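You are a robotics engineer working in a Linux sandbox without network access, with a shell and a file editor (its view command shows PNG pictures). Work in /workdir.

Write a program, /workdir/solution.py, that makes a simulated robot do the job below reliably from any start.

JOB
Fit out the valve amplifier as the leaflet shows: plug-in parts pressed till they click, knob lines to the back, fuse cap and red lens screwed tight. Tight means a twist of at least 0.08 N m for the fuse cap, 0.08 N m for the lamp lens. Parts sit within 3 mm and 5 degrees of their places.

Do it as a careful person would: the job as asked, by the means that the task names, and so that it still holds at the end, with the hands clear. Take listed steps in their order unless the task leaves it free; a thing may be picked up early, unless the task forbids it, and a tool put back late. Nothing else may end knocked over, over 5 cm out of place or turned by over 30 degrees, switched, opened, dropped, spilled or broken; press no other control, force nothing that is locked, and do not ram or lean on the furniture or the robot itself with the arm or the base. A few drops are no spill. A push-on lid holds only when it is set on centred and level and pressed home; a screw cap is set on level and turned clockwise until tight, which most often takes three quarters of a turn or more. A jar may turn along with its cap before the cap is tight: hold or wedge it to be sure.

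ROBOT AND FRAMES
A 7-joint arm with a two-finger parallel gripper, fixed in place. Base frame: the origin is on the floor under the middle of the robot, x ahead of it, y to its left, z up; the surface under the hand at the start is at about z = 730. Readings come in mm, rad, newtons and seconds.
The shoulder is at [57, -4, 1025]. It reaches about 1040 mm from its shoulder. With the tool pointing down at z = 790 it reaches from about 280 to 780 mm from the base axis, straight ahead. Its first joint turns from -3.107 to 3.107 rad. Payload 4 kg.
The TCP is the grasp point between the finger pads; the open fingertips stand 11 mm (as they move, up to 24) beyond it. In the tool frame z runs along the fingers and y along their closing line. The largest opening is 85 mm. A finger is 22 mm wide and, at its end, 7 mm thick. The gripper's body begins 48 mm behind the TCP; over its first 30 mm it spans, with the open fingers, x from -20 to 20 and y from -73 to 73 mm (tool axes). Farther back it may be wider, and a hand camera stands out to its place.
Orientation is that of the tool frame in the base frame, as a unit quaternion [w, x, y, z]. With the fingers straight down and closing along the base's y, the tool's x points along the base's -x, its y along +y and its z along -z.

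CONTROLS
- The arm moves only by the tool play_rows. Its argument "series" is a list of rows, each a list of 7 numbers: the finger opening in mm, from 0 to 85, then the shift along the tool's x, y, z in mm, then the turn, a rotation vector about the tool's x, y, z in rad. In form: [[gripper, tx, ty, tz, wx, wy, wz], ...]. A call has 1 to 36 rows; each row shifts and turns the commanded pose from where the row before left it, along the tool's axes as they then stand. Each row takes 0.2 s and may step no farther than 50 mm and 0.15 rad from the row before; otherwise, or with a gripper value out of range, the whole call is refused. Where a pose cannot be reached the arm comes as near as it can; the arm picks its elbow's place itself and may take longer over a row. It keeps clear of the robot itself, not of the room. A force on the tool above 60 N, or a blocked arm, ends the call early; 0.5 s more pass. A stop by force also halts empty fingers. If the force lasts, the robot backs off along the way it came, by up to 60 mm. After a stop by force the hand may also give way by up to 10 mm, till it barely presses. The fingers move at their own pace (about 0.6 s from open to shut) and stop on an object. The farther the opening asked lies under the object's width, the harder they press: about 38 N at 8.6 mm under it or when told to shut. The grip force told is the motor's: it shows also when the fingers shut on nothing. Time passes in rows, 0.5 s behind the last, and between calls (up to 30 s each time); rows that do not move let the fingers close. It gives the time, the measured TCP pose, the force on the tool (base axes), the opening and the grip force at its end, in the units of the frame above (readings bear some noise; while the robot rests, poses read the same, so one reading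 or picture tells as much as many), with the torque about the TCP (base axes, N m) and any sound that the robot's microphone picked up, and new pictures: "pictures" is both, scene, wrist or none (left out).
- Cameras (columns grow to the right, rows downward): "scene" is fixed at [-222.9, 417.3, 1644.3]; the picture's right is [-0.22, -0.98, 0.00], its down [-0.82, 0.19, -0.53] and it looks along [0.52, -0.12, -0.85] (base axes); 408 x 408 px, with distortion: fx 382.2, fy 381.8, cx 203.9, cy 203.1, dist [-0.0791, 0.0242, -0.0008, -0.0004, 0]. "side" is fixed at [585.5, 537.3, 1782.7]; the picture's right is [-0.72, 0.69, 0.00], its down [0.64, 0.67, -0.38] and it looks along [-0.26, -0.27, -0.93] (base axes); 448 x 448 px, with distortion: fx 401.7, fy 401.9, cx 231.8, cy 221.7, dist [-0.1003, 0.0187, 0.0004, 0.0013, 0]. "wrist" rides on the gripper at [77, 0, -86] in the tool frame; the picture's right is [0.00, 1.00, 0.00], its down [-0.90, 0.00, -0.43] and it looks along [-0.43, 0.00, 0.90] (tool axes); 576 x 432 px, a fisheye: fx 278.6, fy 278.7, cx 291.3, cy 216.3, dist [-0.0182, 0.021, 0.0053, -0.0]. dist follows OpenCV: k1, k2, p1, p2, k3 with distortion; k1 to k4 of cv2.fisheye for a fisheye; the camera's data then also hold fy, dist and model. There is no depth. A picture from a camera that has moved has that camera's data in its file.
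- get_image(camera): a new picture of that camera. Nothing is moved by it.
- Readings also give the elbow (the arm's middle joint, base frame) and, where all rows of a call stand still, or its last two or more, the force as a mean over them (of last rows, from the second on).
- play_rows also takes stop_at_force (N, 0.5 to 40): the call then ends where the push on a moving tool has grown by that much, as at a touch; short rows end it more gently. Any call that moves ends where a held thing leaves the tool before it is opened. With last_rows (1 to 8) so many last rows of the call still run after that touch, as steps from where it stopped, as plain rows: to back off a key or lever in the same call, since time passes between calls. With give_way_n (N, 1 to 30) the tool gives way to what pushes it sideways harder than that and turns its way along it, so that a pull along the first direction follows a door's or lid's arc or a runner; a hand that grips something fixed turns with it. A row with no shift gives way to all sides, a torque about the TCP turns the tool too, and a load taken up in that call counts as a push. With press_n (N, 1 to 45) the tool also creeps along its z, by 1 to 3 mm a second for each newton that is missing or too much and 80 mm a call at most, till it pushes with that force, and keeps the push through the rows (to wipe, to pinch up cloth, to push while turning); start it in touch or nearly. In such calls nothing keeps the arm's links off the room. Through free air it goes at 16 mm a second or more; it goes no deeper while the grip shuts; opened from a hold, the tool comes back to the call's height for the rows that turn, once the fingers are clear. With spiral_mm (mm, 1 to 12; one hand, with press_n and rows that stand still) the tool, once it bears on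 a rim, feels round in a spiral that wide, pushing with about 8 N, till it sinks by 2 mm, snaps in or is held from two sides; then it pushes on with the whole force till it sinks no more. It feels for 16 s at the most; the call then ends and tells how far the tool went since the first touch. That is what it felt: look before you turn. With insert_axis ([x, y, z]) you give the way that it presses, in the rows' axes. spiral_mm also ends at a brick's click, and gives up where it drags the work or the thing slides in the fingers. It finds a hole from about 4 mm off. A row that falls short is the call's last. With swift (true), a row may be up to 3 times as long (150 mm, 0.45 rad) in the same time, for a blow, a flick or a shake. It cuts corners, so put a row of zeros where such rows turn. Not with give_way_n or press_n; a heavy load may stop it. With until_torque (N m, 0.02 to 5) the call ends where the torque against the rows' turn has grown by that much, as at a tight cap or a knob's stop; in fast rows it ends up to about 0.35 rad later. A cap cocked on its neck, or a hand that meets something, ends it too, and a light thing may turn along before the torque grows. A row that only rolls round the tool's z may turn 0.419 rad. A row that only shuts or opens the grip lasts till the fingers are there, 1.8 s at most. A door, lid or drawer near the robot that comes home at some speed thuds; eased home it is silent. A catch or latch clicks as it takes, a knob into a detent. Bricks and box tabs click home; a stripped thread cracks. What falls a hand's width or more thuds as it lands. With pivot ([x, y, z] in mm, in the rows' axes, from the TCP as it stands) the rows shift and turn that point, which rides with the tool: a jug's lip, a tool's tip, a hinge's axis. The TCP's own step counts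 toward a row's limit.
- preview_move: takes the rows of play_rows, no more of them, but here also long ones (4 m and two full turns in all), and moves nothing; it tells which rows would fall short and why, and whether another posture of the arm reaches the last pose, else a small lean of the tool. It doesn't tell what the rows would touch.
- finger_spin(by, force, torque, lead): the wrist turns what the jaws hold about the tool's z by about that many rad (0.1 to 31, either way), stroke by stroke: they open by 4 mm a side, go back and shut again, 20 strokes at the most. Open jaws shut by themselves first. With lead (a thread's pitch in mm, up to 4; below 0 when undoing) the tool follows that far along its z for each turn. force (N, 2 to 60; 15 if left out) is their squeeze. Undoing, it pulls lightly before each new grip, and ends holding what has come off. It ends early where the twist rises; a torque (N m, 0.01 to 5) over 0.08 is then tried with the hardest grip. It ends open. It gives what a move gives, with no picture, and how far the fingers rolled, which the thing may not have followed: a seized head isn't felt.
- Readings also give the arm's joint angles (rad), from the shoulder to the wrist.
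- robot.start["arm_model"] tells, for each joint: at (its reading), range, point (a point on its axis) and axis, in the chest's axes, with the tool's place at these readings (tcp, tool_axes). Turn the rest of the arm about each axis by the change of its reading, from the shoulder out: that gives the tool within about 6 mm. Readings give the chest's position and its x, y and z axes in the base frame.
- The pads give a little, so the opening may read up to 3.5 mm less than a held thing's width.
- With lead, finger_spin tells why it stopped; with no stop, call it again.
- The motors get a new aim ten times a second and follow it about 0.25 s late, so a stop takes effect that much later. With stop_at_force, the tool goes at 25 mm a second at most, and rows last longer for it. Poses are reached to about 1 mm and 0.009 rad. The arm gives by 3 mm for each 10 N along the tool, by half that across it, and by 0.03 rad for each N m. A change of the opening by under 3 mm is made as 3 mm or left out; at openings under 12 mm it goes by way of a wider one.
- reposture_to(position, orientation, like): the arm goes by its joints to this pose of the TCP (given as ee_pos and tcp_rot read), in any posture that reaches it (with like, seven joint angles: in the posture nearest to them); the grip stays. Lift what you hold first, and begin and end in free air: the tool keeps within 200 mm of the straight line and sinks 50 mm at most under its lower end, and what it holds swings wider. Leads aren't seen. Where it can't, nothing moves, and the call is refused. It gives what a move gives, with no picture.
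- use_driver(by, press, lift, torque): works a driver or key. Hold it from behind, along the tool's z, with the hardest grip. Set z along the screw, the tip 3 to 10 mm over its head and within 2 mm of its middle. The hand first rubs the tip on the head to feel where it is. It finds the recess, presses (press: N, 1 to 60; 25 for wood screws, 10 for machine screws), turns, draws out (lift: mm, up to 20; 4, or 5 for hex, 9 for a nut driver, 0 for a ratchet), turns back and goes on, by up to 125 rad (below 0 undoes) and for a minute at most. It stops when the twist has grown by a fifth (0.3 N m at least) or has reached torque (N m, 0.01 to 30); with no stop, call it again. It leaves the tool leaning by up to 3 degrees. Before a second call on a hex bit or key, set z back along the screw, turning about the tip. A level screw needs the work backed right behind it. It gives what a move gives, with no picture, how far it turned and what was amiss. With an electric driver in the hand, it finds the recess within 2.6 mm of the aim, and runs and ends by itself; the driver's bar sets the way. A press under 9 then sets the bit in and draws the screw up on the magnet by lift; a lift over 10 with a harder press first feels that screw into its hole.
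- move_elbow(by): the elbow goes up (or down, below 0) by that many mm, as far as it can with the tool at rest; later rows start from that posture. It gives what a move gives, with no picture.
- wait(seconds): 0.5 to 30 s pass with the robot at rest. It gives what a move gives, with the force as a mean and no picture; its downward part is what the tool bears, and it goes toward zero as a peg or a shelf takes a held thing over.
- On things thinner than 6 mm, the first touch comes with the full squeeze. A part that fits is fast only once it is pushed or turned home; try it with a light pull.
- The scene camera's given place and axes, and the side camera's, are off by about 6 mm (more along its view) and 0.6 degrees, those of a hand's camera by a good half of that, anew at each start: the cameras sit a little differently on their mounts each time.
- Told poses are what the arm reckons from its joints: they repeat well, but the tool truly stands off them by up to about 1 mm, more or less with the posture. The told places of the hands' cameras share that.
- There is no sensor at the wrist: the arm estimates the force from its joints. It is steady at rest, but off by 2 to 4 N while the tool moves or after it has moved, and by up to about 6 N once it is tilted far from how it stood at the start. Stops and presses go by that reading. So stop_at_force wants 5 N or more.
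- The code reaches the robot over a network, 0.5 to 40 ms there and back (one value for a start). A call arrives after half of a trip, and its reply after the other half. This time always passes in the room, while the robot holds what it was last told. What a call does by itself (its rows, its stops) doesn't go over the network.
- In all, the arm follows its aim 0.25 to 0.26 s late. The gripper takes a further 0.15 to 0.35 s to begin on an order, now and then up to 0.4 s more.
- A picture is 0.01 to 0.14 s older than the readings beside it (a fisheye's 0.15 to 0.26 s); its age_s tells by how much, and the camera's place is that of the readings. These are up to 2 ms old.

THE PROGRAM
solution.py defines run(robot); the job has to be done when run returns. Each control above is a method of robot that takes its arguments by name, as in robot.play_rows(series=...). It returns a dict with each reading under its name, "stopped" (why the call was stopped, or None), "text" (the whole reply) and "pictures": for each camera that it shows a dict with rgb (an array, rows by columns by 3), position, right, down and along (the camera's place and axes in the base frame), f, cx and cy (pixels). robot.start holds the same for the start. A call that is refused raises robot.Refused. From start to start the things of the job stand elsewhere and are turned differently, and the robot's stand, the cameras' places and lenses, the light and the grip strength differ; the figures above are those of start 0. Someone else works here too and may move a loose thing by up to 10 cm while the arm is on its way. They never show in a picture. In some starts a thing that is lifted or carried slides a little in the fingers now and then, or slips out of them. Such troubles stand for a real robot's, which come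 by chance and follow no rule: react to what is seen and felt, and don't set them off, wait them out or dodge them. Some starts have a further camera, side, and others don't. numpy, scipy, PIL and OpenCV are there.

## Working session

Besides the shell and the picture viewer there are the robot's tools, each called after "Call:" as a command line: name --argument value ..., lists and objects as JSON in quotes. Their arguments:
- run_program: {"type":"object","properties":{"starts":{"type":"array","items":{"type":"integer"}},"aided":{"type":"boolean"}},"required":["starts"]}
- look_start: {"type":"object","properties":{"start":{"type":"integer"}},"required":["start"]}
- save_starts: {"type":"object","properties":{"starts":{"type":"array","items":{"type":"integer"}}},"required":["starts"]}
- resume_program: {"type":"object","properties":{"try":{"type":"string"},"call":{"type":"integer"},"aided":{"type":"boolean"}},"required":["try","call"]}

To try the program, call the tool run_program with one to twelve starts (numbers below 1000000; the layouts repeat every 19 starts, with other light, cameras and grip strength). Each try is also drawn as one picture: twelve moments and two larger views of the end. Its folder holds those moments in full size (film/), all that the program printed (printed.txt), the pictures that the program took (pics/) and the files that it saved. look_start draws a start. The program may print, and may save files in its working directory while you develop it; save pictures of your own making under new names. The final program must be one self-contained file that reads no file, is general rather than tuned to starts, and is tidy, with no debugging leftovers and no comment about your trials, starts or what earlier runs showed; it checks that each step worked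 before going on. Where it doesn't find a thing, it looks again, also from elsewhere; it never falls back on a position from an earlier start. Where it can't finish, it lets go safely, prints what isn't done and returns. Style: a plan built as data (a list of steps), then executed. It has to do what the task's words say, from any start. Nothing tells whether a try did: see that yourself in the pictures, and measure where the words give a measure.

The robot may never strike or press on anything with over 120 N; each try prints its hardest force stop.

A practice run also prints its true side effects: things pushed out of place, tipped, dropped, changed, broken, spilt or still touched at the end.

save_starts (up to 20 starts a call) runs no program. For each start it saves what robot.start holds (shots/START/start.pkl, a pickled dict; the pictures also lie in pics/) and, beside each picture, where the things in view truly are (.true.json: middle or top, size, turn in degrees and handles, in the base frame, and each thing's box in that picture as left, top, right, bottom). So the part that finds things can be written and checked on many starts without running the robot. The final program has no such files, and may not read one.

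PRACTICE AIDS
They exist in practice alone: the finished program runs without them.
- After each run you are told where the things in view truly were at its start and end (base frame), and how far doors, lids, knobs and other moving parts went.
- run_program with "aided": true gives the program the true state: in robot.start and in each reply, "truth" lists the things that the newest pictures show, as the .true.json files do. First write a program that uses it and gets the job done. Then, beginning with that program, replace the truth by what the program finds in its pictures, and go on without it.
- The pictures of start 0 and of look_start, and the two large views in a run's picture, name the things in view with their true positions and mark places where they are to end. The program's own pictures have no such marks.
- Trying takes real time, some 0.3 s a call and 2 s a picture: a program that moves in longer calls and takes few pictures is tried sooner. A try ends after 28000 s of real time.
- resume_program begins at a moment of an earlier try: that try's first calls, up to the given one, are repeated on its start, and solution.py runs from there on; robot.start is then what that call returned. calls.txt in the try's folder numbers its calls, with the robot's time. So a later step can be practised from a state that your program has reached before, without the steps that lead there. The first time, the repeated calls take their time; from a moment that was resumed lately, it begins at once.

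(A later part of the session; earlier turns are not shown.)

```bash
cd /workdir && cat src/20_arm.py src/60_bench.py
```

```text
# ---------------------------------------------------------------- the arm's shape and reach

SHOULDER = np.array([60.0, 0.0, 1024.8])
UPPER_ARM, FOREARM, HAND = 420.8, 314.3, 309.5
MAST, MAST_ROOM = np.array([-62.0, 156.0]), 110.0
JOINT_LO = np.array([-3.054, -2.199, -3.054, 0.035, -3.054, -2.042, -3.054])
JOINT_HI = np.array([3.054, 2.199, 3.054, 2.531, 3.054, 2.042, 3.054])
SWIVELS = np.radians(np.arange(-64, 65, 8))
WIDEST = 85.0
CAMERA_MOUNT = Pose(np.array([77.0, 0.0, -86.0]),
                    np.column_stack([[0, 1, 0], unit([-0.9034, 0, -0.429]), unit([-0.429, 0, 0.9034])]))


def about_z(a):
    c, s, o = np.cos(a), np.sin(a), np.zeros_like(a)
    return np.stack([c, -s, o, s, c, o, o, o, o + 1], -1).reshape(np.shape(a) + (3, 3))


def about_y(a):
    c, s, o = np.cos(a), np.sin(a), np.zeros_like(a)
    return np.stack([c, o, s, o, o + 1, o, -s, o, c], -1).reshape(np.shape(a) + (3, 3))


def forward(q):
    """The TCP, the tool's axes, the elbow and the wrist, in the base frame, for rows of joint angles."""
    q = np.asarray(q, float)
    upper = about_z(q[..., 0]) @ about_y(q[..., 1])
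    fore = upper @ about_z(-q[..., 2]) @ about_y(q[..., 3])
    tool = fore @ about_z(-q[..., 4]) @ about_y(q[..., 5]) @ about_z(math.pi - q[..., 6])
    elbow = SHOULDER + UPPER_ARM * upper[..., 2]
    wrist = elbow + FOREARM * fore[..., 2]
    return wrist + HAND * tool[..., 2], tool, elbow, wrist


def postures(pose):
    """All postures for a tool pose in the base frame, always in the same order, and how awkward each is
    (infinitely so beyond a joint's range)."""
    wrist = pose.p - HAND * pose.R[:, 2] - SHOULDER
    d = np.linalg.norm(wrist)
    count = 4 * len(SWIVELS)
    if not UPPER_ARM - FOREARM < d < UPPER_ARM + FOREARM - 2:
        return np.zeros((count, 7)), np.full(count, np.inf)
    along = (UPPER_ARM ** 2 - FOREARM ** 2 + d * d) / (2 * d)
    up, side = across(wrist / d)
    elbow = along * wrist / d + math.sqrt(UPPER_ARM ** 2 - along ** 2) * (
        np.outer(np.cos(SWIVELS), up) + np.outer(np.sin(SWIVELS), side))
    elbow = np.tile(elbow, (4, 1))
    lean, flip = np.repeat([1, 1, -1, -1], len(SWIVELS)), np.repeat([1, -1, 1, -1], len(SWIVELS))
    q1 = np.arctan2(lean * elbow[:, 1], lean * elbow[:, 0])
    q2 = lean * np.arccos(np.clip(elbow[:, 2] / UPPER_ARM, -1, 1))
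    upper = about_z(q1) @ about_y(q2)
    fore = np.einsum('nji,nj->ni', upper, (wrist - elbow) / FOREARM)
    q3, q4 = -np.arctan2(fore[:, 1], fore[:, 0]), np.arccos(np.clip(fore[:, 2], -1, 1))
    m = (upper @ about_z(-q3) @ about_y(q4)).transpose(0, 2, 1) @ pose.R @ np.diag([-1.0, -1.0, 1.0])
    q5, q7 = -np.arctan2(flip * m[:, 1, 2], flip * m[:, 0, 2]), -np.arctan2(flip * m[:, 2, 1], -flip * m[:, 2, 0])
    q6 = flip * np.arccos(np.clip(m[:, 2, 2], -1, 1))
    q = np.column_stack([q1, q2, q3, q4, q5, q6, q7])
    room = np.minimum(q - JOINT_LO, JOINT_HI - q) / [1, 1, 1, 0.4, 1, 0.6, 1]
    room = room.min(axis=1)
    from_mast = np.linalg.norm(np.linspace(elbow, wrist, 5)[..., :2] + SHOULDER[:2] - MAST, axis=-1).min(axis=0) - MAST_ROOM
    cost = (0.6 * np.abs(np.tile(SWIVELS, 4)) + 0.3 * np.abs(q3) + 0.1 * np.abs(q5) + 4 * np.maximum(0, 0.5 - room)
            + 3 * np.maximum(0, 0.25 - np.abs(q6)) + np.maximum(0, 1.5 - from_mast / 40))
    return q, np.where((room > 0.15) & (np.abs(q3) < 1.7) & (from_mast > 20), cost, np.inf)


def finger_tip(gap):
    """How far the fingertips stand beyond the TCP at this opening."""
    return math.sqrt(57.5 ** 2 - (gap / 2 - 5.5) ** 2) - 33


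def box_skin(lo, hi, step):
    grid = np.stack(np.meshgrid(*[np.linspace(a, b, math.ceil((b - a) / step) + 1) for a, b in zip(lo, hi)]), -1)
    grid = grid.reshape(-1, 3)
    return grid[np.any(np.isclose(grid, lo) | np.isclose(grid, hi), axis=1)]


def balls(points, radius):
    points = np.asarray(points, float).reshape(-1, 3)
    return np.column_stack([points, np.full(len(points), float(radius))])


@functools.lru_cache(maxsize=None)
def hand_pieces(gap):
    """The hand at this opening, as convex pieces that are sets of balls (x, y, z, radius) in the tool frame."""
    tip, half = finger_tip(gap), gap / 2
    pieces = []
    for side in (1, -1):
        finger, knuckle = [], []
        for depth in (0, 3, 7, 11, 15, 20, 25, 31, 37, 42, 47, 54):
            thick = np.interp(depth, [0, 7, 13, 37, 42, 47], [7.5, 10, 13, 14.5, 22, 31])
            width = 11 if depth < 40 else 13.5
            rim = box_skin([-width, half, 0], [width, half + thick, 1], 4.5)
            rim = rim[rim[:, 2] == 0]
            if depth:
                rim = rim[(np.abs(rim[:, 0]) == width) | (rim[:, 1] == half) | np.isclose(rim[:, 1], half + thick)]
            (finger if depth < 40 else knuckle).append(rim + [0, 0, tip - depth])
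        bend = [np.interp(gap, [0, 40, 85], values) for values in ([51, 57, 62], [-62, -75, -85])]
        links = [([half + 25, tip - 52], bend, (-6, 6), 10), (bend, [32, -92], (-6, 6), 10),
                 ([half + 9, tip - 46], [15, -85], (-13, 0, 13), 7.5)]
        new = [balls(np.vstack(finger), 0), balls(np.vstack(knuckle), 1)]
        for a, b, xs, radius in links:
            new.append(balls([[x, *yz] for x in xs for yz in np.linspace(a, b, 6)], radius))
        pieces += [piece * [1, side, 1, 1] for piece in new]
    for lo, hi in (((-19.5, -40, -100), (19.5, 40, -68)), ((-19.5, -25, -68), (19.5, 25, -48)),
                   ((-53, -16, -117), (-31, 16, -80)), ((37, -13, -115), (95, 13, -80)), ((37, -45, -162), (76, 45, -140))):
        pieces.append(balls(box_skin(lo, hi, 13), 4))
    ring = np.linspace(0, 2 * math.pi, 16, endpoint=False)
    pieces.append(balls(np.column_stack([33 * np.cos(ring), 33 * np.sin(ring), np.full(16, -98)]), 9))
    pieces.append(balls([[0, 0, z] for z in range(-130, -231, -20)], 46))
    pieces.append(balls([[0, 0, z] for z in range(-250, -311, -20)], 65))
    return pieces


@functools.lru_cache(maxsize=None)
def hand_balls(gap, coarse=False):
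    """The whole hand as one set of balls; the coarse set has fewer and larger ones."""
    fine = np.vstack(hand_pieces(gap))
    if not coarse:
        return fine
    _, cell = np.unique(np.floor(fine[:, :3] / 18), axis=0, return_inverse=True)
    merged = []
    for i in range(cell.max() + 1):
        group = fine[cell.ravel() == i]
        middle = (group[:, :3].min(axis=0) + group[:, :3].max(axis=0)) / 2
        merged.append([*middle, (np.linalg.norm(group[:, :3] - middle, axis=1) + group[:, 3]).max()])
    return np.array(merged)


class Obstacles:
    """Parts and further boxes, and what of the fixed kit rises above a height, to measure clearances against."""

    def __init__(self, parts=(), boxes=(), above=0.0):
        boxes = np.array([box for box in (*BLOCKS.values(), *OTHER_THINGS, *boxes) if box[5] > above], float).reshape(-1, 6)
        self.lo, self.hi = boxes[:, 0::2], boxes[:, 1::2]
        self.leaflet = above < LEAFLET_TOP
        drums = [[s.x, s.y, CHASSIS_TOP, *UP, s.rim - CHASSIS_TOP, s.outer] for s in SOCKETS if s.rim > above]
        drums += [[s.x, s.y, CHASSIS_TOP, *UP, 3, s.outer + 3.5] for s in SMALL_SOCKETS + SHAFTS + [LAMP_HOLDER] if s.rim > above]
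        drums += [[*part.at(a), *part.axis, b - a, r] for part in parts for a, b, r in part.kind.drums]
        self.drums = np.array(drums, float).reshape(-1, 8)
        ends = self.drums[:, :3], self.drums[:, :3] + self.drums[:, 3:6] * self.drums[:, 6:7]
        bulge = self.drums[:, 7:] * np.sqrt(np.maximum(1 - self.drums[:, 3:6] ** 2, 0))
        self.drum_lo, self.drum_hi = np.minimum(*ends) - bulge, np.maximum(*ends) + bulge

    def clearance(self, spheres, enough=30.0):
        """The least distance of the balls from any obstacle, or `enough` if that is less."""
        p, r = np.ascontiguousarray(spheres[:, :3].T), spheres[:, 3]
        least = enough
        if self.leaflet:
            behind = np.maximum(LEAFLET_NORMAL @ p - LEAFLET_NORMAL @ LEAFLET_FOOT, np.maximum(np.abs(p[0]) - LEAFLET_HALF, p[2] - LEAFLET_TOP))
            least = min(least, (behind - r).min())
        p_lo, p_hi = p - r - enough, p + r + enough
        lo, hi = p_lo.min(axis=1), p_hi.max(axis=1)

        def near(lows, highs):
            for i in np.flatnonzero(np.all((lows < hi) & (highs > lo), axis=1)):
                j = np.flatnonzero(p_lo[2] < highs[i, 2])
                yield i, p[:, j], r[j]

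        for i, q, radius in near(self.lo, self.hi):
            d = np.maximum(self.lo[i, :, None] - q, q - self.hi[i, :, None])
            least = min(least, (np.sqrt((np.maximum(d, 0) ** 2).sum(axis=0)) + np.minimum(d.max(axis=0), 0) - radius).min())
        for i, q, radius in near(self.drum_lo, self.drum_hi):
            q = q - self.drums[i, :3, None]
            h = self.drums[i, 3:6] @ q
            a, b = np.sqrt(np.maximum((q * q).sum(axis=0) - h * h, 0)) - self.drums[i, 7], np.maximum(-h, h - self.drums[i, 6])
            least = min(least, (np.hypot(np.maximum(a, 0), np.maximum(b, 0)) + np.minimum(np.maximum(a, b), 0) - radius).min())
        return least


def placed(spheres, pose):
    return np.column_stack([pose.apply(spheres[:, :3]), spheres[:, 3]])


# ---------------------------------------------------------------- moving the arm

class Trouble(Exception):
    """A move or a step did not go as planned."""


class Refusal(Trouble):
    """The robot would not make a move."""


class Arm:
    """Moves the tool in the kit's frame and keeps the newest readings."""

    def __init__(self, robot):
        self.robot = robot
        self.kit = Pose(np.zeros(3), np.eye(3))
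        self.reading = robot.start
        self.opening = None
        self.clicks = 0
        self.barred = []  # tool poses that have proved not to work
        self.random = np.random.default_rng(0)

    @property
    def pose(self):
        w, x, y, z = self.reading['tcp_rot']
        return self.kit.inverse() @ Pose(np.array(self.reading['ee_pos'], float), Rotation.from_quat([x, y, z, w]).as_matrix())

    @property
    def joints(self):
        return np.array(self.reading['joint angles'], float)

    @property
    def gap(self):
        return float(self.reading['finger_gap'])

    @property
    def shoulder(self):
        return self.kit.inverse().apply(SHOULDER)

    def call(self, name, **arguments):
        try:
            self.reading = getattr(self.robot, name)(**arguments)
        except self.robot.Refused as refusal:
            raise Refusal(f'{name} was refused: {refusal}') from refusal
        self.clicks += 'snap' in self.reading['text']
        return self.reading

    def posture(self, poses, near=None):
        """The easiest posture for the first pose from which the arm passes smoothly through the others, and its
        cost; None and infinity if there is none."""
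        if any(pose.near(barred, 12, 0.13) for pose in poses for barred in self.barred):
            return None, math.inf
        first, cost = postures(self.kit @ poses[0])
        last = first
        for pose in poses[1:]:
            if not np.isfinite(cost).any():
                break
            q, more = postures(self.kit @ pose)
            cost = np.where(np.abs(q - last).max(axis=1) < 0.9, np.maximum(cost, more), np.inf)
            last = q
        if not np.isfinite(cost).any():
            return None, math.inf
        best = np.argmin(cost if near is None else cost + 0.12 * np.abs(first - near).sum(axis=1))
        return first[best], float(cost[best])

    def pose_at(self, q):
        return self.kit.inverse() @ Pose(*forward(q)[:2])

    def body_clearance(self, q, obstacles, load, enough, gap=None):
        """The clearance of forearm, hand and load (balls in the tool frame) over rows of joint angles."""
        tcp, tool, elbow, wrist = forward(q)
        hand = np.vstack([hand_balls(round(self.gap if gap is None else gap), coarse=True), *load])
        points = np.einsum('nij,mj->nmi', tool, hand[:, :3]) + tcp[:, None]
        forearm = elbow[:, None] + (wrist - elbow)[:, None] * np.linspace(0, 1, 6)[:, None]
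        column = np.hypot(points[..., 0] - SHOULDER[0], points[..., 1]) - hand[:, 3] - 80
        mast = np.linalg.norm(forearm[..., :2] - MAST, axis=-1) - MAST_ROOM
        points = self.kit.inverse().apply(np.concatenate([points, forearm], axis=1))
        radii = np.tile(np.append(hand[:, 3], np.full(6, 65.0)), len(q))
        return min(column.min(), mast.min(), obstacles.clearance(np.column_stack([points.reshape(-1, 3), radii]), enough))

    def route(self, goal, obstacles, load, margin):
        """Postures that lead to the goal along straight lines in joint space, clear of the obstacles. A load
        is kept over the table."""
        start = self.joints
        margins = [self.body_clearance(q[None], obstacles, load, margin) - 1 for q in (start, goal)]
        if min(margins) < 3:
            return None
        margin = min(margins)
        ends = [self.pose_at(start), self.pose_at(goal)]
        front = min(-175, ends[0].p[1], ends[1].p[1]) - 12

        def free(a, b):
            q = np.linspace(a, b, 2 + int(np.abs(b - a) @ [40, 40, 30, 35, 20, 20, 8] / 1.2))
            if load and self.kit.inverse().apply(forward(q)[0])[:, 1].min() < front:
                return False
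            return all(self.body_clearance(q[i:i + 12], obstacles, load, margin + 1) >= margin for i in range(0, len(q), 12))

        def between(share, rise):
            q = start + share * (goal - start)
            aim = ends[0].p + share * (ends[1].p - ends[0].p) + [0, self.random.uniform(-0.5, 0.1) * rise, rise]
            options, cost = postures(Pose(self.kit.apply(aim), forward(q)[1]))
            return options[np.argmin(np.abs(options - q).sum(axis=1) + cost)] if np.isfinite(cost).any() else q

        if free(start, goal):
            return [goal]
        for attempt in range(150):
            rise = self.random.uniform(0, 30 + 4 * min(attempt, 60))
            count = 1 + attempt % 3
            shares = [self.random.uniform(0.2, 0.8)] if count == 1 else np.linspace(0, 1, count) * 0.9 + self.random.uniform(0, 0.1)
            way = [start, *(between(share, rise) for share in shares), goal]
            if all(free(a, b) for a, b in zip(way, way[1:])):
                return way[1:]
        return None

    def make_room(self, obstacles, load=(), opening=None):
        """Rises until the hand is clear of everything, also at the given opening, which it then takes."""
        gaps = [self.gap] if opening is None else np.linspace(self.gap, opening, 3)
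        for _ in range(10):
            room = min(self.body_clearance(self.joints[None], obstacles, load, 10, gap) for gap in gaps)
            if room > 6 or self.slide(self.pose.raised(15), stop_at_force=12):
                break
        if opening is not None:
            self.grip(opening)

    def travel(self, pose, posture, obstacles, load=(), margin=14.0):
        """Goes through free air, by the joints, to the pose in the given posture."""
        self.make_room(obstacles, load)
        way = self.route(posture, obstacles, load, margin)
        while way:
            q = way[0]
            tcp = forward(np.linspace(self.joints, q, 21))[0]
            sag = min(tcp[0, 2], tcp[-1, 2]) - tcp[:, 2].min()
            direct = sag < 30 and np.linalg.norm(tcp - np.linspace(tcp[0], tcp[-1], 21), axis=1).max() < 140
            if direct and self.swing(Pose(*forward(q)[:2]) if way[1:] else self.kit @ pose, q):
                way.pop(0)
            else:
                way = [(self.joints + q) / 2, *way] if np.abs(q - self.joints).max() > 0.25 and len(way) < 10 else None
        if way is None:
            self.barred.append(pose)
            raise Trouble('there is no free way')

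    def swing(self, target, q):
        """Moves the joints to a pose in the base frame. Returns whether the robot agreed to."""
        x, y, z, w = Rotation.from_matrix(target.R).as_quat().tolist()
        try:
            self.call('reposture_to', position=target.p.tolist(), orientation=[w, x, y, z], like=q.tolist())
        except Refusal:
            return False
        if self.reading['stopped'] or np.linalg.norm(self.reading['ee_pos'] - target.p) > 10:
            raise Trouble(f'the arm stopped on its way: {self.reading["stopped"]}')
        return True

    def rows_to(self, pose, step, swing=0.12):
        now = self.pose
        shift, spin = pose.p - now.p, Rotation.from_matrix(now.R.T @ pose.R).as_rotvec()
        n = max(1, math.ceil(np.linalg.norm(shift) / step), math.ceil(np.linalg.norm(spin) / swing))
        return [[self.opening, *((now.R @ turn(spin * i / n)).T @ shift / n).tolist(), *(spin / n).tolist()] for i in range(n)]

    def slide(self, pose, step=20.0, **options):
        """Goes straight to the pose; returns why it stopped early, or None."""
        rows = self.rows_to(pose, step)
        for i in range(0, len(rows), 36):
            if self.call('play_rows', series=rows[i:i + 36], **options)['stopped']:
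                return self.reading['stopped']
        return 'it fell short' if np.linalg.norm(self.pose.p - pose.p) > 4 else None

    def grip(self, opening):
        opening = float(np.clip(opening, 0, WIDEST))
        if opening != self.opening:
            self.opening = opening
            self.call('play_rows', series=[[self.opening, 0, 0, 0, 0, 0, 0]])


# ---------------------------------------------------------------- keeping track of the parts

WORK_AREA = (-600, 580, -232, 300)
UNSEEN = ((-600, 580, -232, 300, 730, 815), (-365, -205, -30, 95, 730, 860))
CHASSIS_SIGHTS = ((60, (0, 0), 1.4), (-70, (-0.45, -0.2), 0.5), (-110, (0, -0.2), 0), (0, (0, -0.5), 0), (100, (0, -0.2), 0),
                  (50, (0.45, -0.2), -0.5), (-60, (0, 0), -1.4))  # x, slant, roll
SURVEY = ((90, -160), (270, -160), (450, -140), (450, 110), (270, 70), (0, 0), (-270, 90), (-450, 90), (-450, -140), (-270, -160),
          (-90, -160))


class Bench:
    """Knows where the kit and its parts are, and looks again when asked."""

    def __init__(self, arm, eyes):
        self.arm, self.eyes = arm, eyes
        self.loose, self.seated = [], {}
        self.surveys = 0

    def parts(self, without=None):
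        return [part for part in (*self.loose, *self.seated.values()) if part is not without]

    def forget(self, part):
        self.loose = [other for other in self.loose if other is not part]

    def wanted(self):
        """How many parts of each kind are not yet in their seats."""
        return collections.Counter(seat.kind for seat in SEATS if seat not in self.seated)

    def find_kit(self):
        """Locates the kit, with other cameras if the first does not serve."""
        fixed = [name for name in ('scene', 'side') if name in self.arm.robot.start['pictures']]
        for cameras in (['scene'], [*fixed, 'wrist'], fixed[-1:], ['wrist']):
            pictures = [self.arm.robot.get_image(camera=name)['pictures'][name] for name in cameras]
            self.arm.kit = locate_kit(pictures)[0]
            with contextlib.suppress(Trouble):
                return self.measure_kit()
        raise Trouble('the amplifier was not found')

    def measure_kit(self):
        """Measures the kit's exact pose with the hand's camera, which is calibrated on it."""
        arm, eyes, unseen = self.arm, self.eyes, Obstacles(boxes=UNSEEN)
        views = [eyes.look([0, 10, 803], 250, unseen)]
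        shift, score = match_rings(views[0], 40)
        if score < 0.6:
            raise Trouble('the chassis is not where the mat suggests')
        arm.kit = arm.kit @ shift
        for x, slant, roll in CHASSIS_SIGHTS:
            with contextlib.suppress(Trouble):
                views.append(eyes.look([x, 10, 803], 215, unseen, slant, roll))
        kit, mount_error, agree = calibrate(views, arm.kit)
        if len(views) < 5 or agree < 0.25:
            raise Trouble('the views of the chassis do not agree')
        arm.kit, eyes.mount_error = kit, mount_error

    def gather(self, sights, obstacles):
        """The evidence from those of the sights (target, distance, slant) that the arm can take."""
        evidences = []
        for target, distance, slant in sights:
            with contextlib.suppress(Trouble):
                evidences.append(Evidence(self.eyes.look(target, distance, obstacles, slant)))
        if not evidences:
            raise Trouble('that place cannot be looked at')
        return evidences

    def survey(self):
        """Looks over the whole work area, from other places each time, and lists the loose parts anew."""
        shift = heading(2.4 * self.surveys) * 55 * min(self.surveys, 1)
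        self.surveys += 1
        sights = [(shift + [x, y, floor_height([x, y, 0])], 250, (0, -0.2 if y < 0 else 0)) for x, y in SURVEY]
        evidences = self.gather(sights, Obstacles(self.parts(), UNSEEN))
        self.loose = find_parts(evidences, self.wanted(), WORK_AREA, list(self.seated.values()))

    def renew(self, evidences, middle, reach):
        """Lists the loose parts around a place anew. One that is not seen again stays listed, as doubtful, unless
        something else is in its place."""
        x, y = middle[:2]
        old = [part for part in self.loose if np.abs(part.middle[:2] - [x, y]).max() < reach and best_views(evidences, part.middle, 1)]
        self.loose = [part for part in self.loose if part not in old]
        new = find_parts(evidences, self.wanted(), (x - reach, x + reach, y - reach, y + reach), self.parts())
        self.loose += new + [replace(part, score=0.7 * part.score) for part in old if not any(overlaps(part, other) for other in new)]

    def nearest(self, kind, place, within):
        same = [part for part in self.loose if part.kind is kind and np.linalg.norm((part.middle - place)[:2]) < within]
        return min(same, key=lambda part: np.linalg.norm(part.middle - place), default=None)

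    def inspect(self, part, variant=0):
        """Looks closely at the part's place and renews what is known there. Returns the part as it is now, or None.
        Each variant looks from other sides."""
        lying = abs(part.axis[2]) < 0.75
        along = unit(part.axis[:2]) if lying else unit(np.cross(part.middle - self.arm.shoulder, UP)[:2])
        along = along * (0.6 if lying and part.kind in (SHIELD, FUSE_CAP) else 0.42)
        slants = [along, -along, *([] if lying else [0.3 * unit((self.arm.shoulder - part.middle)[:2])])]
        slants = [slant + 0.2 * min(variant, 1) * heading(2.4 * variant)[:2] for slant in slants]
        evidences = self.gather([(part.middle, 165 + 0.4 * part.kind.length, slant) for slant in slants], Obstacles(self.parts()))
        while self.nearest(part.kind, part.middle, 30):
            self.forget(self.nearest(part.kind, part.middle, 30))
        self.renew(evidences, part.middle, 65)
        return self.nearest(part.kind, part.middle, 30)

    def search_around(self, place):
        """Looks over the surroundings of a place where a part has gone missing."""
        middle = np.array([place[0], max(place[1], -150), 0])
        spots = [middle + 75 * heading(a) for a in (np.arange(4) + 0.5) * math.pi / 2]
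        sights = [(spot + UP * max(floor_height(spot), TABLE_TOP), 240, 0.25 * unit(spot - middle)[:2]) for spot in spots]
        self.renew(self.gather(sights, Obstacles(self.parts(), UNSEEN)), middle, 135)
```

```bash
cd /workdir && cat src/50_plan.py src/35_look.py
```

```text
# ---------------------------------------------------------------- planning how to hold and move a part

SPIN_STROKE = 1.3
LEAST_ROOM = 0.9


@dataclass(frozen=True, eq=False)
class Hold:
    """A way to hold a kind. The tool's pose is given in the part's frame, whose origin is its middle and whose z is
    its axis; the hand is on the side of +x. Holds of one family differ only by a shift."""
    tool: Pose
    width: float
    family: tuple
    cost: float                  # how insecure it is
    push_cost: float = math.inf  # how badly it suits setting the part in

    def part(self, kind):
        """The held part, in the tool's frame."""
        return Part(kind, np.zeros(3), UP).moved(self.tool.inverse())


def side_holds(kind, low, high, radius):
    """Holds across the part, with the pads on the stretch from low to high."""
    tip, hs = finger_tip(2 * radius), np.arange(low, high, 0.5)
    hand = hand_balls(round(2 * radius))
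    pads = (hand[:, 3] == 0) & (np.abs(hand[:, 1]) < radius + 0.6)
    body = Obstacles([Part(kind, np.zeros(3), UP)], above=math.inf)
    wider = Obstacles([Part(replace(kind, drums=[d for d in kind.drums if d[2] > radius + 0.5]), np.zeros(3), UP)], above=math.inf)
    for degrees, side in itertools.product((0, 10, 20, 30, 36, 42, 48, 55, 63, 72, 81, 90, 105, 120, 128, 136, 144, 160, 180), (1, -1)):
        s, c = math.sin(math.radians(degrees)), math.cos(math.radians(degrees))
        x, z = side * np.array([c, 0, -s]), np.array([-s, 0, -c])
        deep = 11 * abs(c) + min(12, kind.length / 3) * s
        reaches = {deep} | {r for r in (kind.rest[1] - 2, kind.rest[1] - 4, 9, 6, 3.5) if 3 < r < deep - 1 and degrees > 25}
        for reach, h in itertools.product(reaches if degrees % 180 or side > 0 else (), np.arange(low - 8, high + 6, 2.0 if kind.length < 40 else 4.0)):
            end = np.array([11 * abs(c) - reach, 0, h])
            offset = hs[:, None] * UP - end
            touching = hs[(np.abs(offset @ x) < 11.01) & (offset @ z < 0) & (offset @ z > -36)]
            tool = Pose(end - z * tip - UP * kind.length / 2, np.column_stack([x, np.cross(z, x), z]))
            if len(touching) < 10 or body.clearance(placed(hand[hand[:, 3] > 0], tool)) < 2.5 or wider.clearance(placed(hand[pads], tool)) < 0.9:
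                continue
            cost = 14 / len(touching) + 2 / reach + abs(touching.mean() - kind.length / 2) / 70
            yield Hold(tool, 2 * radius, (degrees, side), cost, touching.mean() / 45 + 0.3 * (side < 0) + degrees / 200)


def end_holds(kind):
    """Holds with the pads on the part's two ends."""
    radius = kind.rest[1]
    reaches = {min(reach, 11) for reach in (radius - 2, radius - 3.3, radius / 2.5) if reach > 2.5 and kind.length < 70}
    for side, reach, aside in itertools.product((1, -1), reaches, (0, 4, -4, 7.5, -7.5)):
        x, z = np.array([0.0, side, 0.0]), np.array([-1.0, 0.0, 0.0])
        tool = Pose(z * (reach - finger_tip(kind.length)) + x * aside, np.column_stack([x, np.cross(z, x), z]))
        yield Hold(tool, kind.length, ('ends', side), 1.8 + 2 / reach + abs(aside) / radius)


@functools.lru_cache(maxsize=None)
def holds(kind):
    return [hold for grip in kind.grips for hold in side_holds(kind, *grip)] + list(end_holds(kind))


@dataclass(frozen=True, eq=False)
class Contact:
    """Where the hand takes or leaves a part, how wide it is open then, and the free places nearby at which it
    is without the part and with it."""
    pose: Pose
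    opening: float
    cost: float
    empty: Pose = None
    laden: Pose = None

    def moved(self, by):
        return replace(self, pose=by @ self.pose, empty=by @ self.empty, laden=by @ self.laden)


class Site:
    """A part in one pose among others, and the ways in which the hand can get at it there. With a sweep, the hand
    must be able to turn clockwise by that much."""

    def __init__(self, arm, part, others, sweep=0.0):
        self.arm, self.part, self.sweep = arm, part, sweep
        others = [other for other in others if np.linalg.norm(other.middle - part.middle) < 420]
        self.floor = min(part.balls()[:, 2].min(), float(floor_height(part.middle))) + 2.5
        self.walls, self.around = Obstacles(others, above=self.floor), Obstacles(others)
        self.itself = Obstacles([part], above=math.inf)
        upright = abs(part.axis[2]) > 0.75
        self.rolls = range(0, 360, 15) if upright else (0, 10, -10, 20, -20, 30, -30, 42, -42, 55, -55, 65, -65)
        self.roll_cost = 0 if upright else 1 / 70
        first = across(part.axis)[0] if part.line is None else heading(part.line)
        frame = np.column_stack([first, np.cross(part.axis, first), part.axis])
        self.frames = {roll: Pose(part.middle, frame @ about_z(math.radians(roll))) for roll in self.rolls}
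        self.efforts, self.contacts, self.best_contacts = {}, {}, {}
        self.clashes = collections.defaultdict(list)  # places of the hand, and how far around them it cannot be

    def pose(self, hold, roll):
        return self.frames[roll] @ hold.tool

    def swept(self, pose):
        return [pose @ Pose(np.zeros(3), about_z(a)) for a in np.linspace(0, self.sweep, 6 if self.sweep else 1)]

    def effort(self, hold, roll):
        """How awkward the arm's posture is for holds of this family."""
        key = hold.family, roll
        if key not in self.efforts:
            pose = self.pose(hold, roll)
            high_enough = pose.p[2] - 300 * pose.R[2, 2] > TABLE_TOP + 50
            self.efforts[key] = 0.6 * self.arm.posture([pose.raised(50), *self.swept(pose)])[1] + abs(roll) * self.roll_cost if high_enough else math.inf
        return self.efforts[key]

    def contact(self, hold, roll):
        """The contact for this hold and roll, its ways not yet checked; None if the hand has no room."""
        if (hold, roll) not in self.contacts:
            self.contacts[hold, roll] = self.fit_hand(hold, roll) if np.isfinite(self.effort(hold, roll)) else None
        return self.contacts[hold, roll]

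    def fit_hand(self, hold, roll):
        clashes = self.clashes[hold.family, hold.width, roll]
        if any(math.dist(hold.tool.p, place) < depth for place, depth in clashes):
            return None
        pose = self.pose(hold, roll)
        ground = self.around.clearance(placed(hand_balls(round(hold.width)), pose), 5)
        if ground < LEAST_ROOM:
            clashes.append((hold.tool.p.tolist(), LEAST_ROOM - ground))
            return None
        options = []
        for extra in (12, 9) if self.sweep else (18, 12, 8, 5):
            opening = min(max(hold.width + extra, 16), WIDEST)
            room = min(self.walls.clearance(placed(hand_balls(round(opening)), p), 8) for p in self.swept(pose))
            if room > LEAST_ROOM:
                cost = self.effort(hold, roll) + 0.7 / ground + 2 / min(room, ground + 3) + 3.5 / (opening - hold.width)
                options.append(Contact(pose, opening, cost))
            if room > 6:
                break
        return min(options, key=lambda contact: contact.cost, default=None)

    def best_contact(self, hold):
        if hold not in self.best_contacts:
            best = None
            for roll in sorted(self.rolls, key=lambda roll: self.effort(hold, roll)):
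                if self.effort(hold, roll) + 0.7 > (best.cost if best else 99):
                    break
                best = min(filter(None, (best, self.contact(hold, roll))), key=lambda contact: contact.cost, default=None)
            self.best_contacts[hold] = best
        return self.best_contacts[hold]

    def way_out(self, pose, gap, direction, load=()):
        """The nearest place along the direction at which hand and load are well clear, if the way there is free."""
        for distance in range(0, 150, 6):
            there = pose.shifted(direction * distance)
            obstacles = [self.around] if load else [self.around, self.itself]
            if min(o.clearance(placed(hand_balls(gap), there), 2) for o in obstacles) < 0.4:
                return None
            whole = placed(np.vstack([hand_balls(gap, coarse=True), *load]), there)
            if distance > 20 and min(o.clearance(whole, 14) for o in obstacles) > 13:
                return there
        return None

    def with_ways(self, contact, hold):
        """The contact with its ways in and out, or None if it has none."""
        pose, part = contact.pose, self.part
        sunk = part.axis[2] > 0.7 and part.balls()[:, 2].min() < floor_height(part.middle) - 3
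        laden = self.way_out(pose, round(hold.width), part.axis if sunk else UP, [hold.part(part.kind).balls()])
        for direction in (UP, -pose.R[:, 2], unit(UP - pose.R[:, 2])) if laden else ():
            empty = self.way_out(pose, round(contact.opening), direction)
            if empty and np.isfinite(self.arm.posture([empty, pose, laden])[1]):
                return replace(contact, empty=empty, laden=laden)
        return None


@dataclass(frozen=True, eq=False)
class Move:
    """Takes a part from one pose to another in a single hold."""
    part: Part
    goal: Part
    hold: Hold
    take: Contact
    leave: Contact
    cost: float


def plan_move(source, target, usable, limit=12.0):
    """The best move between two sites that costs less than the limit. `usable` lists (cost, hold), cheapest first."""
    paired = source.part.line is not None and target.part.line is not None
    queue, order = [], itertools.count()
    for cost, hold in [*usable, (math.inf, None)]:
        while queue and queue[0][0] < cost + 2.2:
            total, _, best, take, leave = heapq.heappop(queue)
            take = source.with_ways(take, best)
            leave = take and target.with_ways(leave, best)
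            if leave:
                return Move(source.part, target.part, best, take, leave, total)
        if cost + 1.5 > limit and not queue:
            break
        if hold is None or not any(np.isfinite(target.effort(hold, roll)) for roll in target.rolls):
            continue
        for roll in source.rolls if paired else (None,):
            take = source.contact(hold, roll) if paired else source.best_contact(hold)
            leave = take and (target.contact(hold, roll) if paired else target.best_contact(hold))
            if leave and cost + take.cost + leave.cost < limit:
                heapq.heappush(queue, (cost + take.cost + leave.cost, next(order), hold, take, leave))
    return None


def free_places(arm, part, others, count=40):
    """Poses in which the part can be put down on level ground with room around it, the best first."""
    kind, cell, corner = part.kind, 4.0, np.array([-560.0, -224.0])
    cells = grid(np.arange(corner[0], 561, cell), np.arange(corner[1], 161, cell), 0)
    cells[..., 2] = height = floor_height(cells)
    uneven = cv2.dilate(height, np.ones((3, 3))) != cv2.erode(height, np.ones((3, 3)))
    for x, y, radius in RACK_HOLES:
        uneven |= np.hypot(cells[..., 0] - x, cells[..., 1] - y) < radius + 2
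    taken = (height > RACK_TOP) | ((np.abs(cells[..., 0]) < LEAFLET_HALF) & (cells[..., 1] > LEAFLET_FOOT[1] - 10))
    for other in others:
        cv2.fillConvexPoly(taken.view(np.uint8), cv2.convexHull(np.rint((other.balls()[:, :2] - corner) / cell).astype(np.int32)), 1)
    to_edge, to_thing = (cell * cv2.distanceTransform((~mask).astype(np.uint8), cv2.DIST_L2, 5) for mask in (uneven, taken))

    spots = cells[14:-8:3, 8:-8:3].reshape(-1, 3)
    inward = np.arctan2(*(arm.shoulder - spots)[:, 1::-1].T)
    remote = (np.linalg.norm(spots - part.middle, axis=1) / 600 + 0.3 * (spots[:, 1] < -140)
              + np.abs(np.linalg.norm((spots - arm.shoulder)[:, :2], axis=1) - 490) / 250)
    azimuths = [*np.arange(12) * math.pi / 6, *([None] if kind.stands else [])]
    cost = np.empty((len(azimuths), len(spots)))
    for row, azimuth in zip(cost, azimuths):
        line = np.zeros((1, 3)) if azimuth is None else np.outer(np.linspace(-0.5, 0.5, 7), heading(azimuth) * kind.length)
        edge, room = (sample(image, ((spots[:, None] + line)[..., :2] - corner) / cell).min(axis=1) for image in (to_edge, to_thing))
        room = np.minimum(room - kind.rest[1], 80)
        askew = 0 if azimuth is None else 0.1 + 0.2 * np.abs(np.abs(wrap(azimuth - inward)) - 1)
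        row[:] = np.where((edge > (kind.rest[1] + 5 if azimuth is None else 12)) & (room > 14), 25 / np.maximum(room, 1) + remote + askew, np.inf)
    for _ in range(count):
        if not np.isfinite(cost).any():
            break
        way, i = np.unravel_index(cost.argmin(), cost.shape)
        if azimuths[way] is None:
            yield Part(kind, spots[i] + UP * kind.length / 2, UP)
        else:
            yield Part(kind, spots[i] + UP * kind.rest[1], heading(azimuths[way], math.radians(kind.rest[0])))
        near = np.linalg.norm(spots - spots[i], axis=1) < 70
        cost[:, near] += 0.12
        cost[way, near] = np.inf


def carrying_holds(kind):
    return sorted(((hold.cost, hold) for hold in holds(kind)), key=lambda pair: pair[0])


def setting_holds(seat):
    """The holds in which a part can be set in: a cap from straight above, a knob with its line in the camera's view."""
    def suits(hold):
        return (hold.push_cost < 9 and hold.family[0] <= (0 if seat.threaded else 90)
                and (seat.kind is not KNOB or angle_between(hold.tool.apply(CAMERA_MOUNT.p), UP) < 1))
    return sorted(((hold.cost + hold.push_cost, hold) for hold in holds(seat.kind) if suits(hold)), key=lambda pair: pair[0])


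def plan_fitting(arm, part, seat, others, staged=False):
    """The moves, at most three, that bring a loose part to its seat, the others staying where they are."""
    kind, setting = part.kind, setting_holds(seat)
    source, target = Site(arm, part, others), Site(arm, seat.part, others, SPIN_STROKE * seat.threaded)
    direct = plan_move(source, target, setting)
    best, limit = ([direct], direct.cost) if direct else (None, 24.0)
    if limit < 6.5 or (direct and staged):
        return best
    carrying = [(cost, hold) for cost, hold in carrying_holds(kind) if source.best_contact(hold)]
    stages, finishes = [Site(arm, place, others) for place in free_places(arm, part, others)], []
    for stage in stages if carrying else ():
        last = plan_move(stage, target, setting, min(8.0, limit - 2))
        first = last and plan_move(source, stage, carrying)
        if first and max(first.cost, last.cost) + 1.5 < limit:
            best, limit = [first, last], max(first.cost, last.cost) + 1.5
            if limit < 7.5:
                break
        if last:
            finishes.append((stage, last))
    if best:
        return best
    for stage in stages if carrying else ():
        first = plan_move(source, stage, carrying)
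        for later, last in finishes[:2] if first else ():
            second = plan_move(stage, later, carrying_holds(kind))
            if second:
                return [first, second, last]
    return None


def plan_clearing(arm, part, others, keep_free):
    """A move that takes a part to any free place; a place that is to be kept free is given as a part."""
    source = Site(arm, part, others)
    carrying = [(cost, hold) for cost, hold in carrying_holds(part.kind) if source.best_contact(hold)]
    room = [keep_free.moved(Pose(r * heading(a), np.eye(3))) for a in np.arange(4) * math.pi / 2 for r in (50, 100)]
    places = free_places(arm, part, others + room) if carrying else ()
    return next(filter(None, (plan_move(source, Site(arm, place, others), carrying) for place in places)), None)


def plan_touch(arm, part, others, points, azimuths, stroke):
    """Where the shut fingertips can bear from above on one of these points of a part and then make the stroke:
    a contact, or None. The azimuths are those from which the hand may lean in."""
    site, options = Site(arm, part, others), []
    shares = np.linspace(0, 1, 2 + int(np.linalg.norm(stroke) / 15))
    for (rank, point), slant, azimuth, side in itertools.product(enumerate(points), (0, 0.3, 0.55, 0.8), azimuths, (1, -1)):
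        z, low = -heading(azimuth, slant), heading(azimuth, slant + math.pi / 2)
        pose = Pose(point - 11 * low * (slant > 0) - z * finger_tip(0), np.column_stack([side * low, np.cross(z, side * low), z]))
        room = min(site.around.clearance(placed(hand_balls(0), pose.shifted(stroke * share)), 8) for share in shares)
        if room > 0.5:
            cost = arm.posture([pose.raised(50), pose, pose.shifted(stroke)])[1]
            options.append(Contact(pose, 0.0, cost + 2 * slant + 2 / room + 0.25 * rank))
    for contact in sorted(options, key=lambda contact: contact.cost):
        above = np.isfinite(contact.cost) and site.way_out(contact.pose.raised(3), 0, UP)
        if above:
            return replace(contact, empty=above)
    return None


def plan_push(arm, part, others):
    """How to push a lying part lengthwise to where the hand can take it: a contact and a stroke, or None."""
    kind, ground = part.kind, float(floor_height(part.middle))
    walls, azimuth = Obstacles(others, above=ground + 1), math.atan2(part.axis[1], part.axis[0])
    square = round(azimuth / (math.pi / 2)) * math.pi / 2
    for azimuth, sign in itertools.product([square, azimuth] if abs(square - azimuth) < 0.35 else [azimuth], (1, -1)):
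        way, axis = sign * heading(azimuth), heading(azimuth, math.radians(kind.rest[0]))
        for distance in range(20, 200, 10):
            there = replace(part, middle=part.middle + way * distance, axis=axis)
            if floor_height(there.middle + way * (kind.length / 2 + 6)) != ground or walls.clearance(there.balls()) < -2:
                break
            site = Site(arm, there, others)
            contacts = ((site.best_contact(hold), hold) for cost, hold in carrying_holds(kind) if cost < 1.6)
            if any(contact and contact.cost < 2.5 and site.with_ways(contact, hold) for contact, hold in contacts):
                behind = (part.middle - way * (kind.length / 2 + 18)) * [1, 1, 0] + UP * (ground + max(2.5, kind.rest[1] - 7))
                stroke = way * (distance + 12)
                contact = plan_touch(arm, part, others, [behind], azimuth + np.arange(4) * math.pi / 2, stroke)
                if contact:
                    return contact, stroke
                break
    return None


def plan_roll(arm, part, others):
    """How to roll a lying part with the fingertips toward its freer side: a contact and a stroke, or None."""
    around, sideways = Obstacles(others), unit(np.cross(part.axis, UP))
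    low, high, radius = max(part.kind.grips, key=lambda grip: grip[1] - grip[0])
    line = np.array([part.at(h) for h in np.linspace(low, high, 5)])
    away = max((sideways, -sideways), key=lambda way: around.clearance(balls(line + way * (radius + 8) + 5 * UP, 0)))
    azimuth = math.atan2(part.axis[1], part.axis[0])
    for lead in (5, 3, 1, -1, -3):
        points = line[[2, 1, 3]] + radius * UP - away * lead
        stroke = away * 2 * (6 + lead)
        contact = plan_touch(arm, part, others, points, (azimuth, azimuth + math.pi), stroke - UP)
        if contact:
            return contact, stroke
    return None

# ---------------------------------------------------------------- looking

def looking_at(target, distance, azimuth, tilt, roll, lift=0.2):
    """The tool pose that sees the target from this distance and direction, `lift` rad above the picture's middle,
    with the picture's top toward the azimuth `roll`."""
    sight = -heading(azimuth, tilt)
    top = unit(heading(roll) - sight * (sight @ heading(roll)))
    along, down = sight * math.cos(lift) - top * math.sin(lift), -top * math.cos(lift) - sight * math.sin(lift)
    return Pose(target - distance * sight, np.column_stack([np.cross(down, along), down, along])) @ CAMERA_MOUNT.inverse()


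class Eyes:
    """Takes pictures with the hand's camera."""

    def __init__(self, arm):
        self.arm = arm
        self.mount_error = None

    def snap(self):
        picture = self.arm.robot.get_image(camera='wrist')['pictures']['wrist']
        return View(picture, self.arm.kit, self.mount_error, self.arm.gap)

    def look(self, target, distance, obstacles, slant=(0.0, 0.0), roll=0.0, lift=0.2):
        """A view of the target from about this distance, or the nearest one that the arm can take. The slant is the
        horizontal part of the direction from the target to the camera; the roll counts from the arm's outward line."""
        arm = self.arm
        arm.make_room(obstacles, opening=WIDEST)
        target = np.asarray(target, float)
        outward = math.atan2(*(target - arm.shoulder)[1::-1])
        slants = [np.asarray(slant) + size * heading(outward + a)[:2]
                  for size in (0, 0.15, 0.3, 0.45, 0.6, 0.8) for a in (np.arange(8) * math.pi / 4 if size else [0])]
        options = sorted(((np.linalg.norm(s - slant) + (farther - 1) * 1.5 + abs(rolled) * 0.15, *s, farther, rolled)
                          for s in slants if np.linalg.norm(s) < 0.9
                          for farther in (1, 1.15, 1.3, 1.5) for rolled in (0, 0.6, -0.6, 1.2, -1.2)))
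        hand, tried = hand_balls(round(arm.gap), coarse=True), 0
        for _, sx, sy, farther, rolled in options:
            pose = looking_at(target, distance * farther, math.atan2(sy, sx), math.asin(math.hypot(sx, sy)), outward + roll + rolled, lift)
            posture, cost = arm.posture([pose], arm.joints)
            if cost < 2 and obstacles.clearance(placed(hand, pose)) > 15:
                try:
                    arm.travel(pose, posture, obstacles)
                    return self.snap()
                except Trouble:
                    tried += 1
                    if tried > 3:
                        break
        raise Trouble('that place cannot be looked at')
```

```bash
cd /workdir && cat src/30_camera.py
```

```text
# ---------------------------------------------------------------- cameras

class View:
    """One picture and its camera, placed in the kit's frame."""

    def __init__(self, picture, kit, mount_error=None, gap=None):
        self.picture, self.gap = picture, gap
        self.rgb = np.asarray(picture['rgb'], np.float32)
        self.focal = np.array([picture['f'], picture.get('fy', picture['f'])], np.float32)
        self.middle = np.array([picture['cx'], picture['cy']], np.float32)
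        self.k = [float(k) for k in picture.get('dist', ())] + [0.0] * 4
        self.fisheye = picture.get('model') == 'fisheye'
        u, _, vt = np.linalg.svd(np.column_stack([picture['right'], picture['down'], picture['along']]))
        self.told = Pose(np.array(picture['position'], float), u @ vt)
        self.place(kit, mount_error)

    def place(self, kit, mount_error=None):
        self.mount_error = mount_error or Pose(np.zeros(3), np.eye(3))
        self.pose = kit.inverse() @ self.told @ self.mount_error
        self.eye = self.pose.p

    def _lens(self, t):
        t2 = t * t
        return 1 + t2 * (self.k[0] + t2 * (self.k[1] + t2 * (self.k[2] + t2 * self.k[3])))

    def project(self, points):
        return self.project_own((np.asarray(points, float) - self.eye) @ self.pose.R)

    def project_own(self, q):
        """The pixels of points that are given in the camera's own axes."""
        if self.fisheye:
            r = np.hypot(q[..., 0], q[..., 1]) + 1e-9
            t = np.minimum(np.arctan2(r, q[..., 2]), 1.5)
            return q[..., :2] * (t * self._lens(t) / r)[..., None] * self.focal + self.middle
        m = q[..., :2] / np.maximum(q[..., 2:], 1e-6)
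        r2 = np.minimum((m * m).sum(axis=-1, keepdims=True), 1.0)
        return m * (1 + r2 * (self.k[0] + r2 * self.k[1])) * self.focal + self.middle

    def rays(self, pixels):
        """The directions in which a fisheye sees these pixels."""
        m = (np.asarray(pixels, float) - self.middle) / self.focal
        d = np.linalg.norm(m, axis=-1) + 1e-9
        t = d
        for _ in range(5):
            t = d / self._lens(t)
        return np.concatenate([m * (np.sin(t) / d)[..., None], np.cos(t)[..., None]], axis=-1) @ self.pose.R.T

    def free(self):
        """1 at the pixels that show the room, 0 at those outside the lens or hidden by the hand."""
        mask = np.zeros(self.rgb.shape[:2], np.uint8)
        cv2.circle(mask, np.rint(self.middle).astype(int).tolist(), int(1.04 * self.focal[0]) if self.fisheye else 9999, 1, -1)
        if self.gap is not None:
            to_camera = (CAMERA_MOUNT @ self.mount_error).inverse()
            corners = np.vstack([np.eye(3), -np.eye(3)])
            for piece in hand_pieces(round(self.gap))[:12]:
                skin = piece[:, None, :3] + corners * (0.8 * piece[:, None, 3:] + 1.2)
                hull = cv2.convexHull(self.project_own(to_camera.apply(skin.reshape(-1, 3))).astype(np.int32))
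                cv2.fillConvexPoly(mask, hull, 0)
        return mask.astype(np.float32)


def sample(image, pixels):
    """The image's values at pixels of any array shape; 0 outside of it."""
    flat = np.asarray(pixels, np.float32).reshape(-1, 2)
    padded = np.zeros((math.ceil(max(len(flat), 1) / 1024) * 1024, 2), np.float32)
    padded[:len(flat)] = flat
    values = cv2.remap(image, padded.reshape(-1, 1024, 2), None, cv2.INTER_LINEAR)
    return values.reshape(len(padded), -1)[:len(flat)].reshape(np.shape(pixels)[:-1] + image.shape[2:])


def grid(xs, ys, z):
    x, y = np.meshgrid(xs, ys)
    return np.stack([x, y, np.full(x.shape, float(z))], axis=-1)


def kit_pose(x, y, yaw, z=0.0):
    return Pose(np.array([x, y, z], float), turn(UP * yaw))


def locate_kit(pictures):
    """Finds the kit by the shape of its green mat. Returns its pose in the base frame and how well it fits."""
    views = [View(picture, kit_pose(0, 0, 0)) for picture in pictures]
    greens = []
    for view in views:
        r, g, b = np.moveaxis(cv2.GaussianBlur(view.rgb, (0, 0), 1), -1, 0)
        green = np.clip(((g - np.maximum(r, b)) / (g + 10) - 0.03) / 0.08, 0, 1)
        greens.append((2 * green - 1) * view.free)

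    def expected(view, kit, points):
        _, which = first_surface(kit.inverse().apply(view.eye), points)
        return np.where(which == 1, 1.0, -1.0) * (np.abs(points[..., 0]) < 450) * (np.abs(points[..., 1] - 66) < 330)

    def fit(values, points, labels):
        kit = kit_pose(values[0], values[1], values[2] / 400)
        return sum((sample(green, view.project(kit.apply(points))) * label).mean()
                   for view, green, label in zip(views, greens, labels)) / len(views)

    span, reach = np.arange(-1700.0, 1701, 10), np.arange(-600.0, 601, 10)
    plans = [sample(green, view.project(grid(span, span, MAT_TOP))) for view, green in zip(views, greens)]
    blurred = cv2.blur(np.maximum(sum(plans), 0), (61, 61))
    row, column = np.unravel_index(blurred.argmax(), blurred.shape)
    trials = []
    for yaw in np.radians(np.arange(0, 360, 5)):
        kit = kit_pose(span[column], span[row], yaw)
        points = grid(reach, reach, MAT_TOP) @ kit.R
        score = sum(cv2.matchTemplate(plan, (expected(view, kit, points) + 0.3 * (np.abs(expected(view, kit, points)))).astype(np.float32), cv2.TM_CCORR)
                    for view, plan in zip(views, plans))
        _, top, _, (x, y) = cv2.minMaxLoc(score)
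        trials.append((top, span[x] + 600, span[y] + 600, yaw * 400))
    values = np.array(max(trials)[1:])
    points = grid(np.arange(-447, 450, 6), np.arange(-261, 396, 6), MAT_TOP)
    for size in (15, 5):
        kit = kit_pose(values[0], values[1], values[2] / 400)
        labels = [expected(view, kit, points) for view in views]
        result = minimize(lambda v: -fit(v, points, labels), values, method='Nelder-Mead',
                          options={'initial_simplex': np.vstack([values, values + size * np.eye(3)]), 'xatol': 0.3})
        values = result.x
    return kit_pose(values[0], values[1], values[2] / 400), -result.fun


def ring_points(socket, radius, count=32):
    a = np.arange(count) * 2 * math.pi / count
    outward = np.column_stack([np.cos(a), np.sin(a), np.zeros(count)])
    return [socket.x, socket.y, socket.rim] + radius * outward, outward


def match_rings(view, reach):
    """The shift and turn of the chassis, within reach, that lays the white sockets best on the picture."""
    points, signs = [], []
    for s in WHITE_SOCKETS:
        for radius, sign in ((s.inner - 2.5, -1), ((s.inner + s.outer) / 2, 2), (s.outer + 2.5, -1)):
            points.append(ring_points(s, radius, 16)[0])
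            signs += [sign] * 16
    points, blue = np.vstack(points), np.log(cv2.GaussianBlur(view.rgb[..., 2], (0, 0), 0.8) + 20)
    shifts = grid(*[np.arange(-reach, reach + 0.1, 1.0)] * 2, 0).reshape(-1, 3)
    best = []
    for yaw in np.radians(np.arange(-3, 3.1, 0.5) * reach / 25):
        pixels = view.project(points @ turn(UP * yaw).T + shifts[:, None])
        seen = sample(view.free, pixels).reshape(len(shifts), -1, 48).min(axis=2)
        score = ((sample(blue, pixels) * signs).reshape(len(shifts), -1, 48).mean(axis=2).clip(-0.1, 0.25) * seen).sum(axis=1)
        best.append((score.max(), *shifts[score.argmax(), :2], yaw))
    return kit_pose(*max(best)[1:]), max(best)[0]


def ring_edges(view, guess, reach):
    """The edges of the white sockets near where `guess` moves them: model points, their pixels, and the edges'
    normals in the picture, scaled to give mm."""
    rings = [(*ring_points(s, radius), np.full(32, sign)) for s in WHITE_SOCKETS for radius, sign in ((s.inner, 1), (s.outer, -1))]
    points, outward, sign = (np.concatenate(column) for column in zip(*rings))
    offsets = np.linspace(-reach - 1, reach + 1, 25)
    pixels = view.project(guess.apply(points[:, None] + outward[:, None] * offsets[:, None]))
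    profile = cv2.GaussianBlur(sample(view.rgb[..., 2], pixels), (7, 1), 1.3)
    slope = np.gradient(profile, offsets, axis=1) * sign[:, None] / (profile.mean(axis=1, keepdims=True) + 20)
    rows, k = np.arange(len(points)), slope[:, 3:-3].argmax(axis=1) + 3
    before, peak, after = slope[rows, k - 1], slope[rows, k], slope[rows, k + 1]
    fraction = np.clip(0.5 * (before - after) / (before - 2 * peak + after - 1e-9), -1, 1)
    step = pixels[rows, k + 1] - pixels[rows, k]
    tangent = unit(view.project(guess.apply(points + np.cross(UP, outward))) - view.project(guess.apply(points)))
    normal = tangent[:, ::-1] * [1, -1] * (np.linalg.norm(points - view.eye, axis=1) / view.focal[0])[:, None]
    good = (peak > 0.06) & (peak >= np.maximum(before, after)) & (sample(view.free, pixels).min(axis=1) > 0.99)
    return points[good], (pixels[rows, k] + fraction[:, None] * step)[good], normal[good]


def calibrate(views, kit):
    """From several views of the white sockets: the kit's pose, the error of the hand camera's mount, and the
    share of the sockets' edges that agree with both."""
    def unpack(v):
        return kit @ kit_pose(v[0], v[1], v[2] / 200, v[3]), Pose(v[4:7], turn(v[7:] / 200))

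    def misfit(v, edges):
        for view in views:
            view.place(*unpack(v))
        return np.concatenate([((view.project(p) - pixels) * normal).sum(axis=1) for view, (p, pixels, normal) in zip(views, edges)])

    def residuals(v, edges, scale):
        r = misfit(v, edges) / scale
        return np.concatenate([np.sign(r) * np.sqrt(np.log1p(r * r)) / 5, v / [20, 20, 20, 0.3, 3, 3, 3, 1.2, 1.2, 1.2]])

    for view in views:
        view.place(kit)
    edges = [ring_edges(view, match_rings(view, 12)[0], 1.8) for view in views]
    values = np.zeros(10)
    for scale in (4.0, 0.8, 0.35, 0.3):
        values = least_squares(residuals, values, args=(edges, scale), max_nfev=15).x
        agree = (np.abs(misfit(values, edges)) < 0.5).sum() / (len(views) * len(WHITE_SOCKETS) * 64)
        if scale < 1:
            edges = [ring_edges(view, kit_pose(0, 0, 0), 1.0) for view in views]
    return *unpack(values), agree
```

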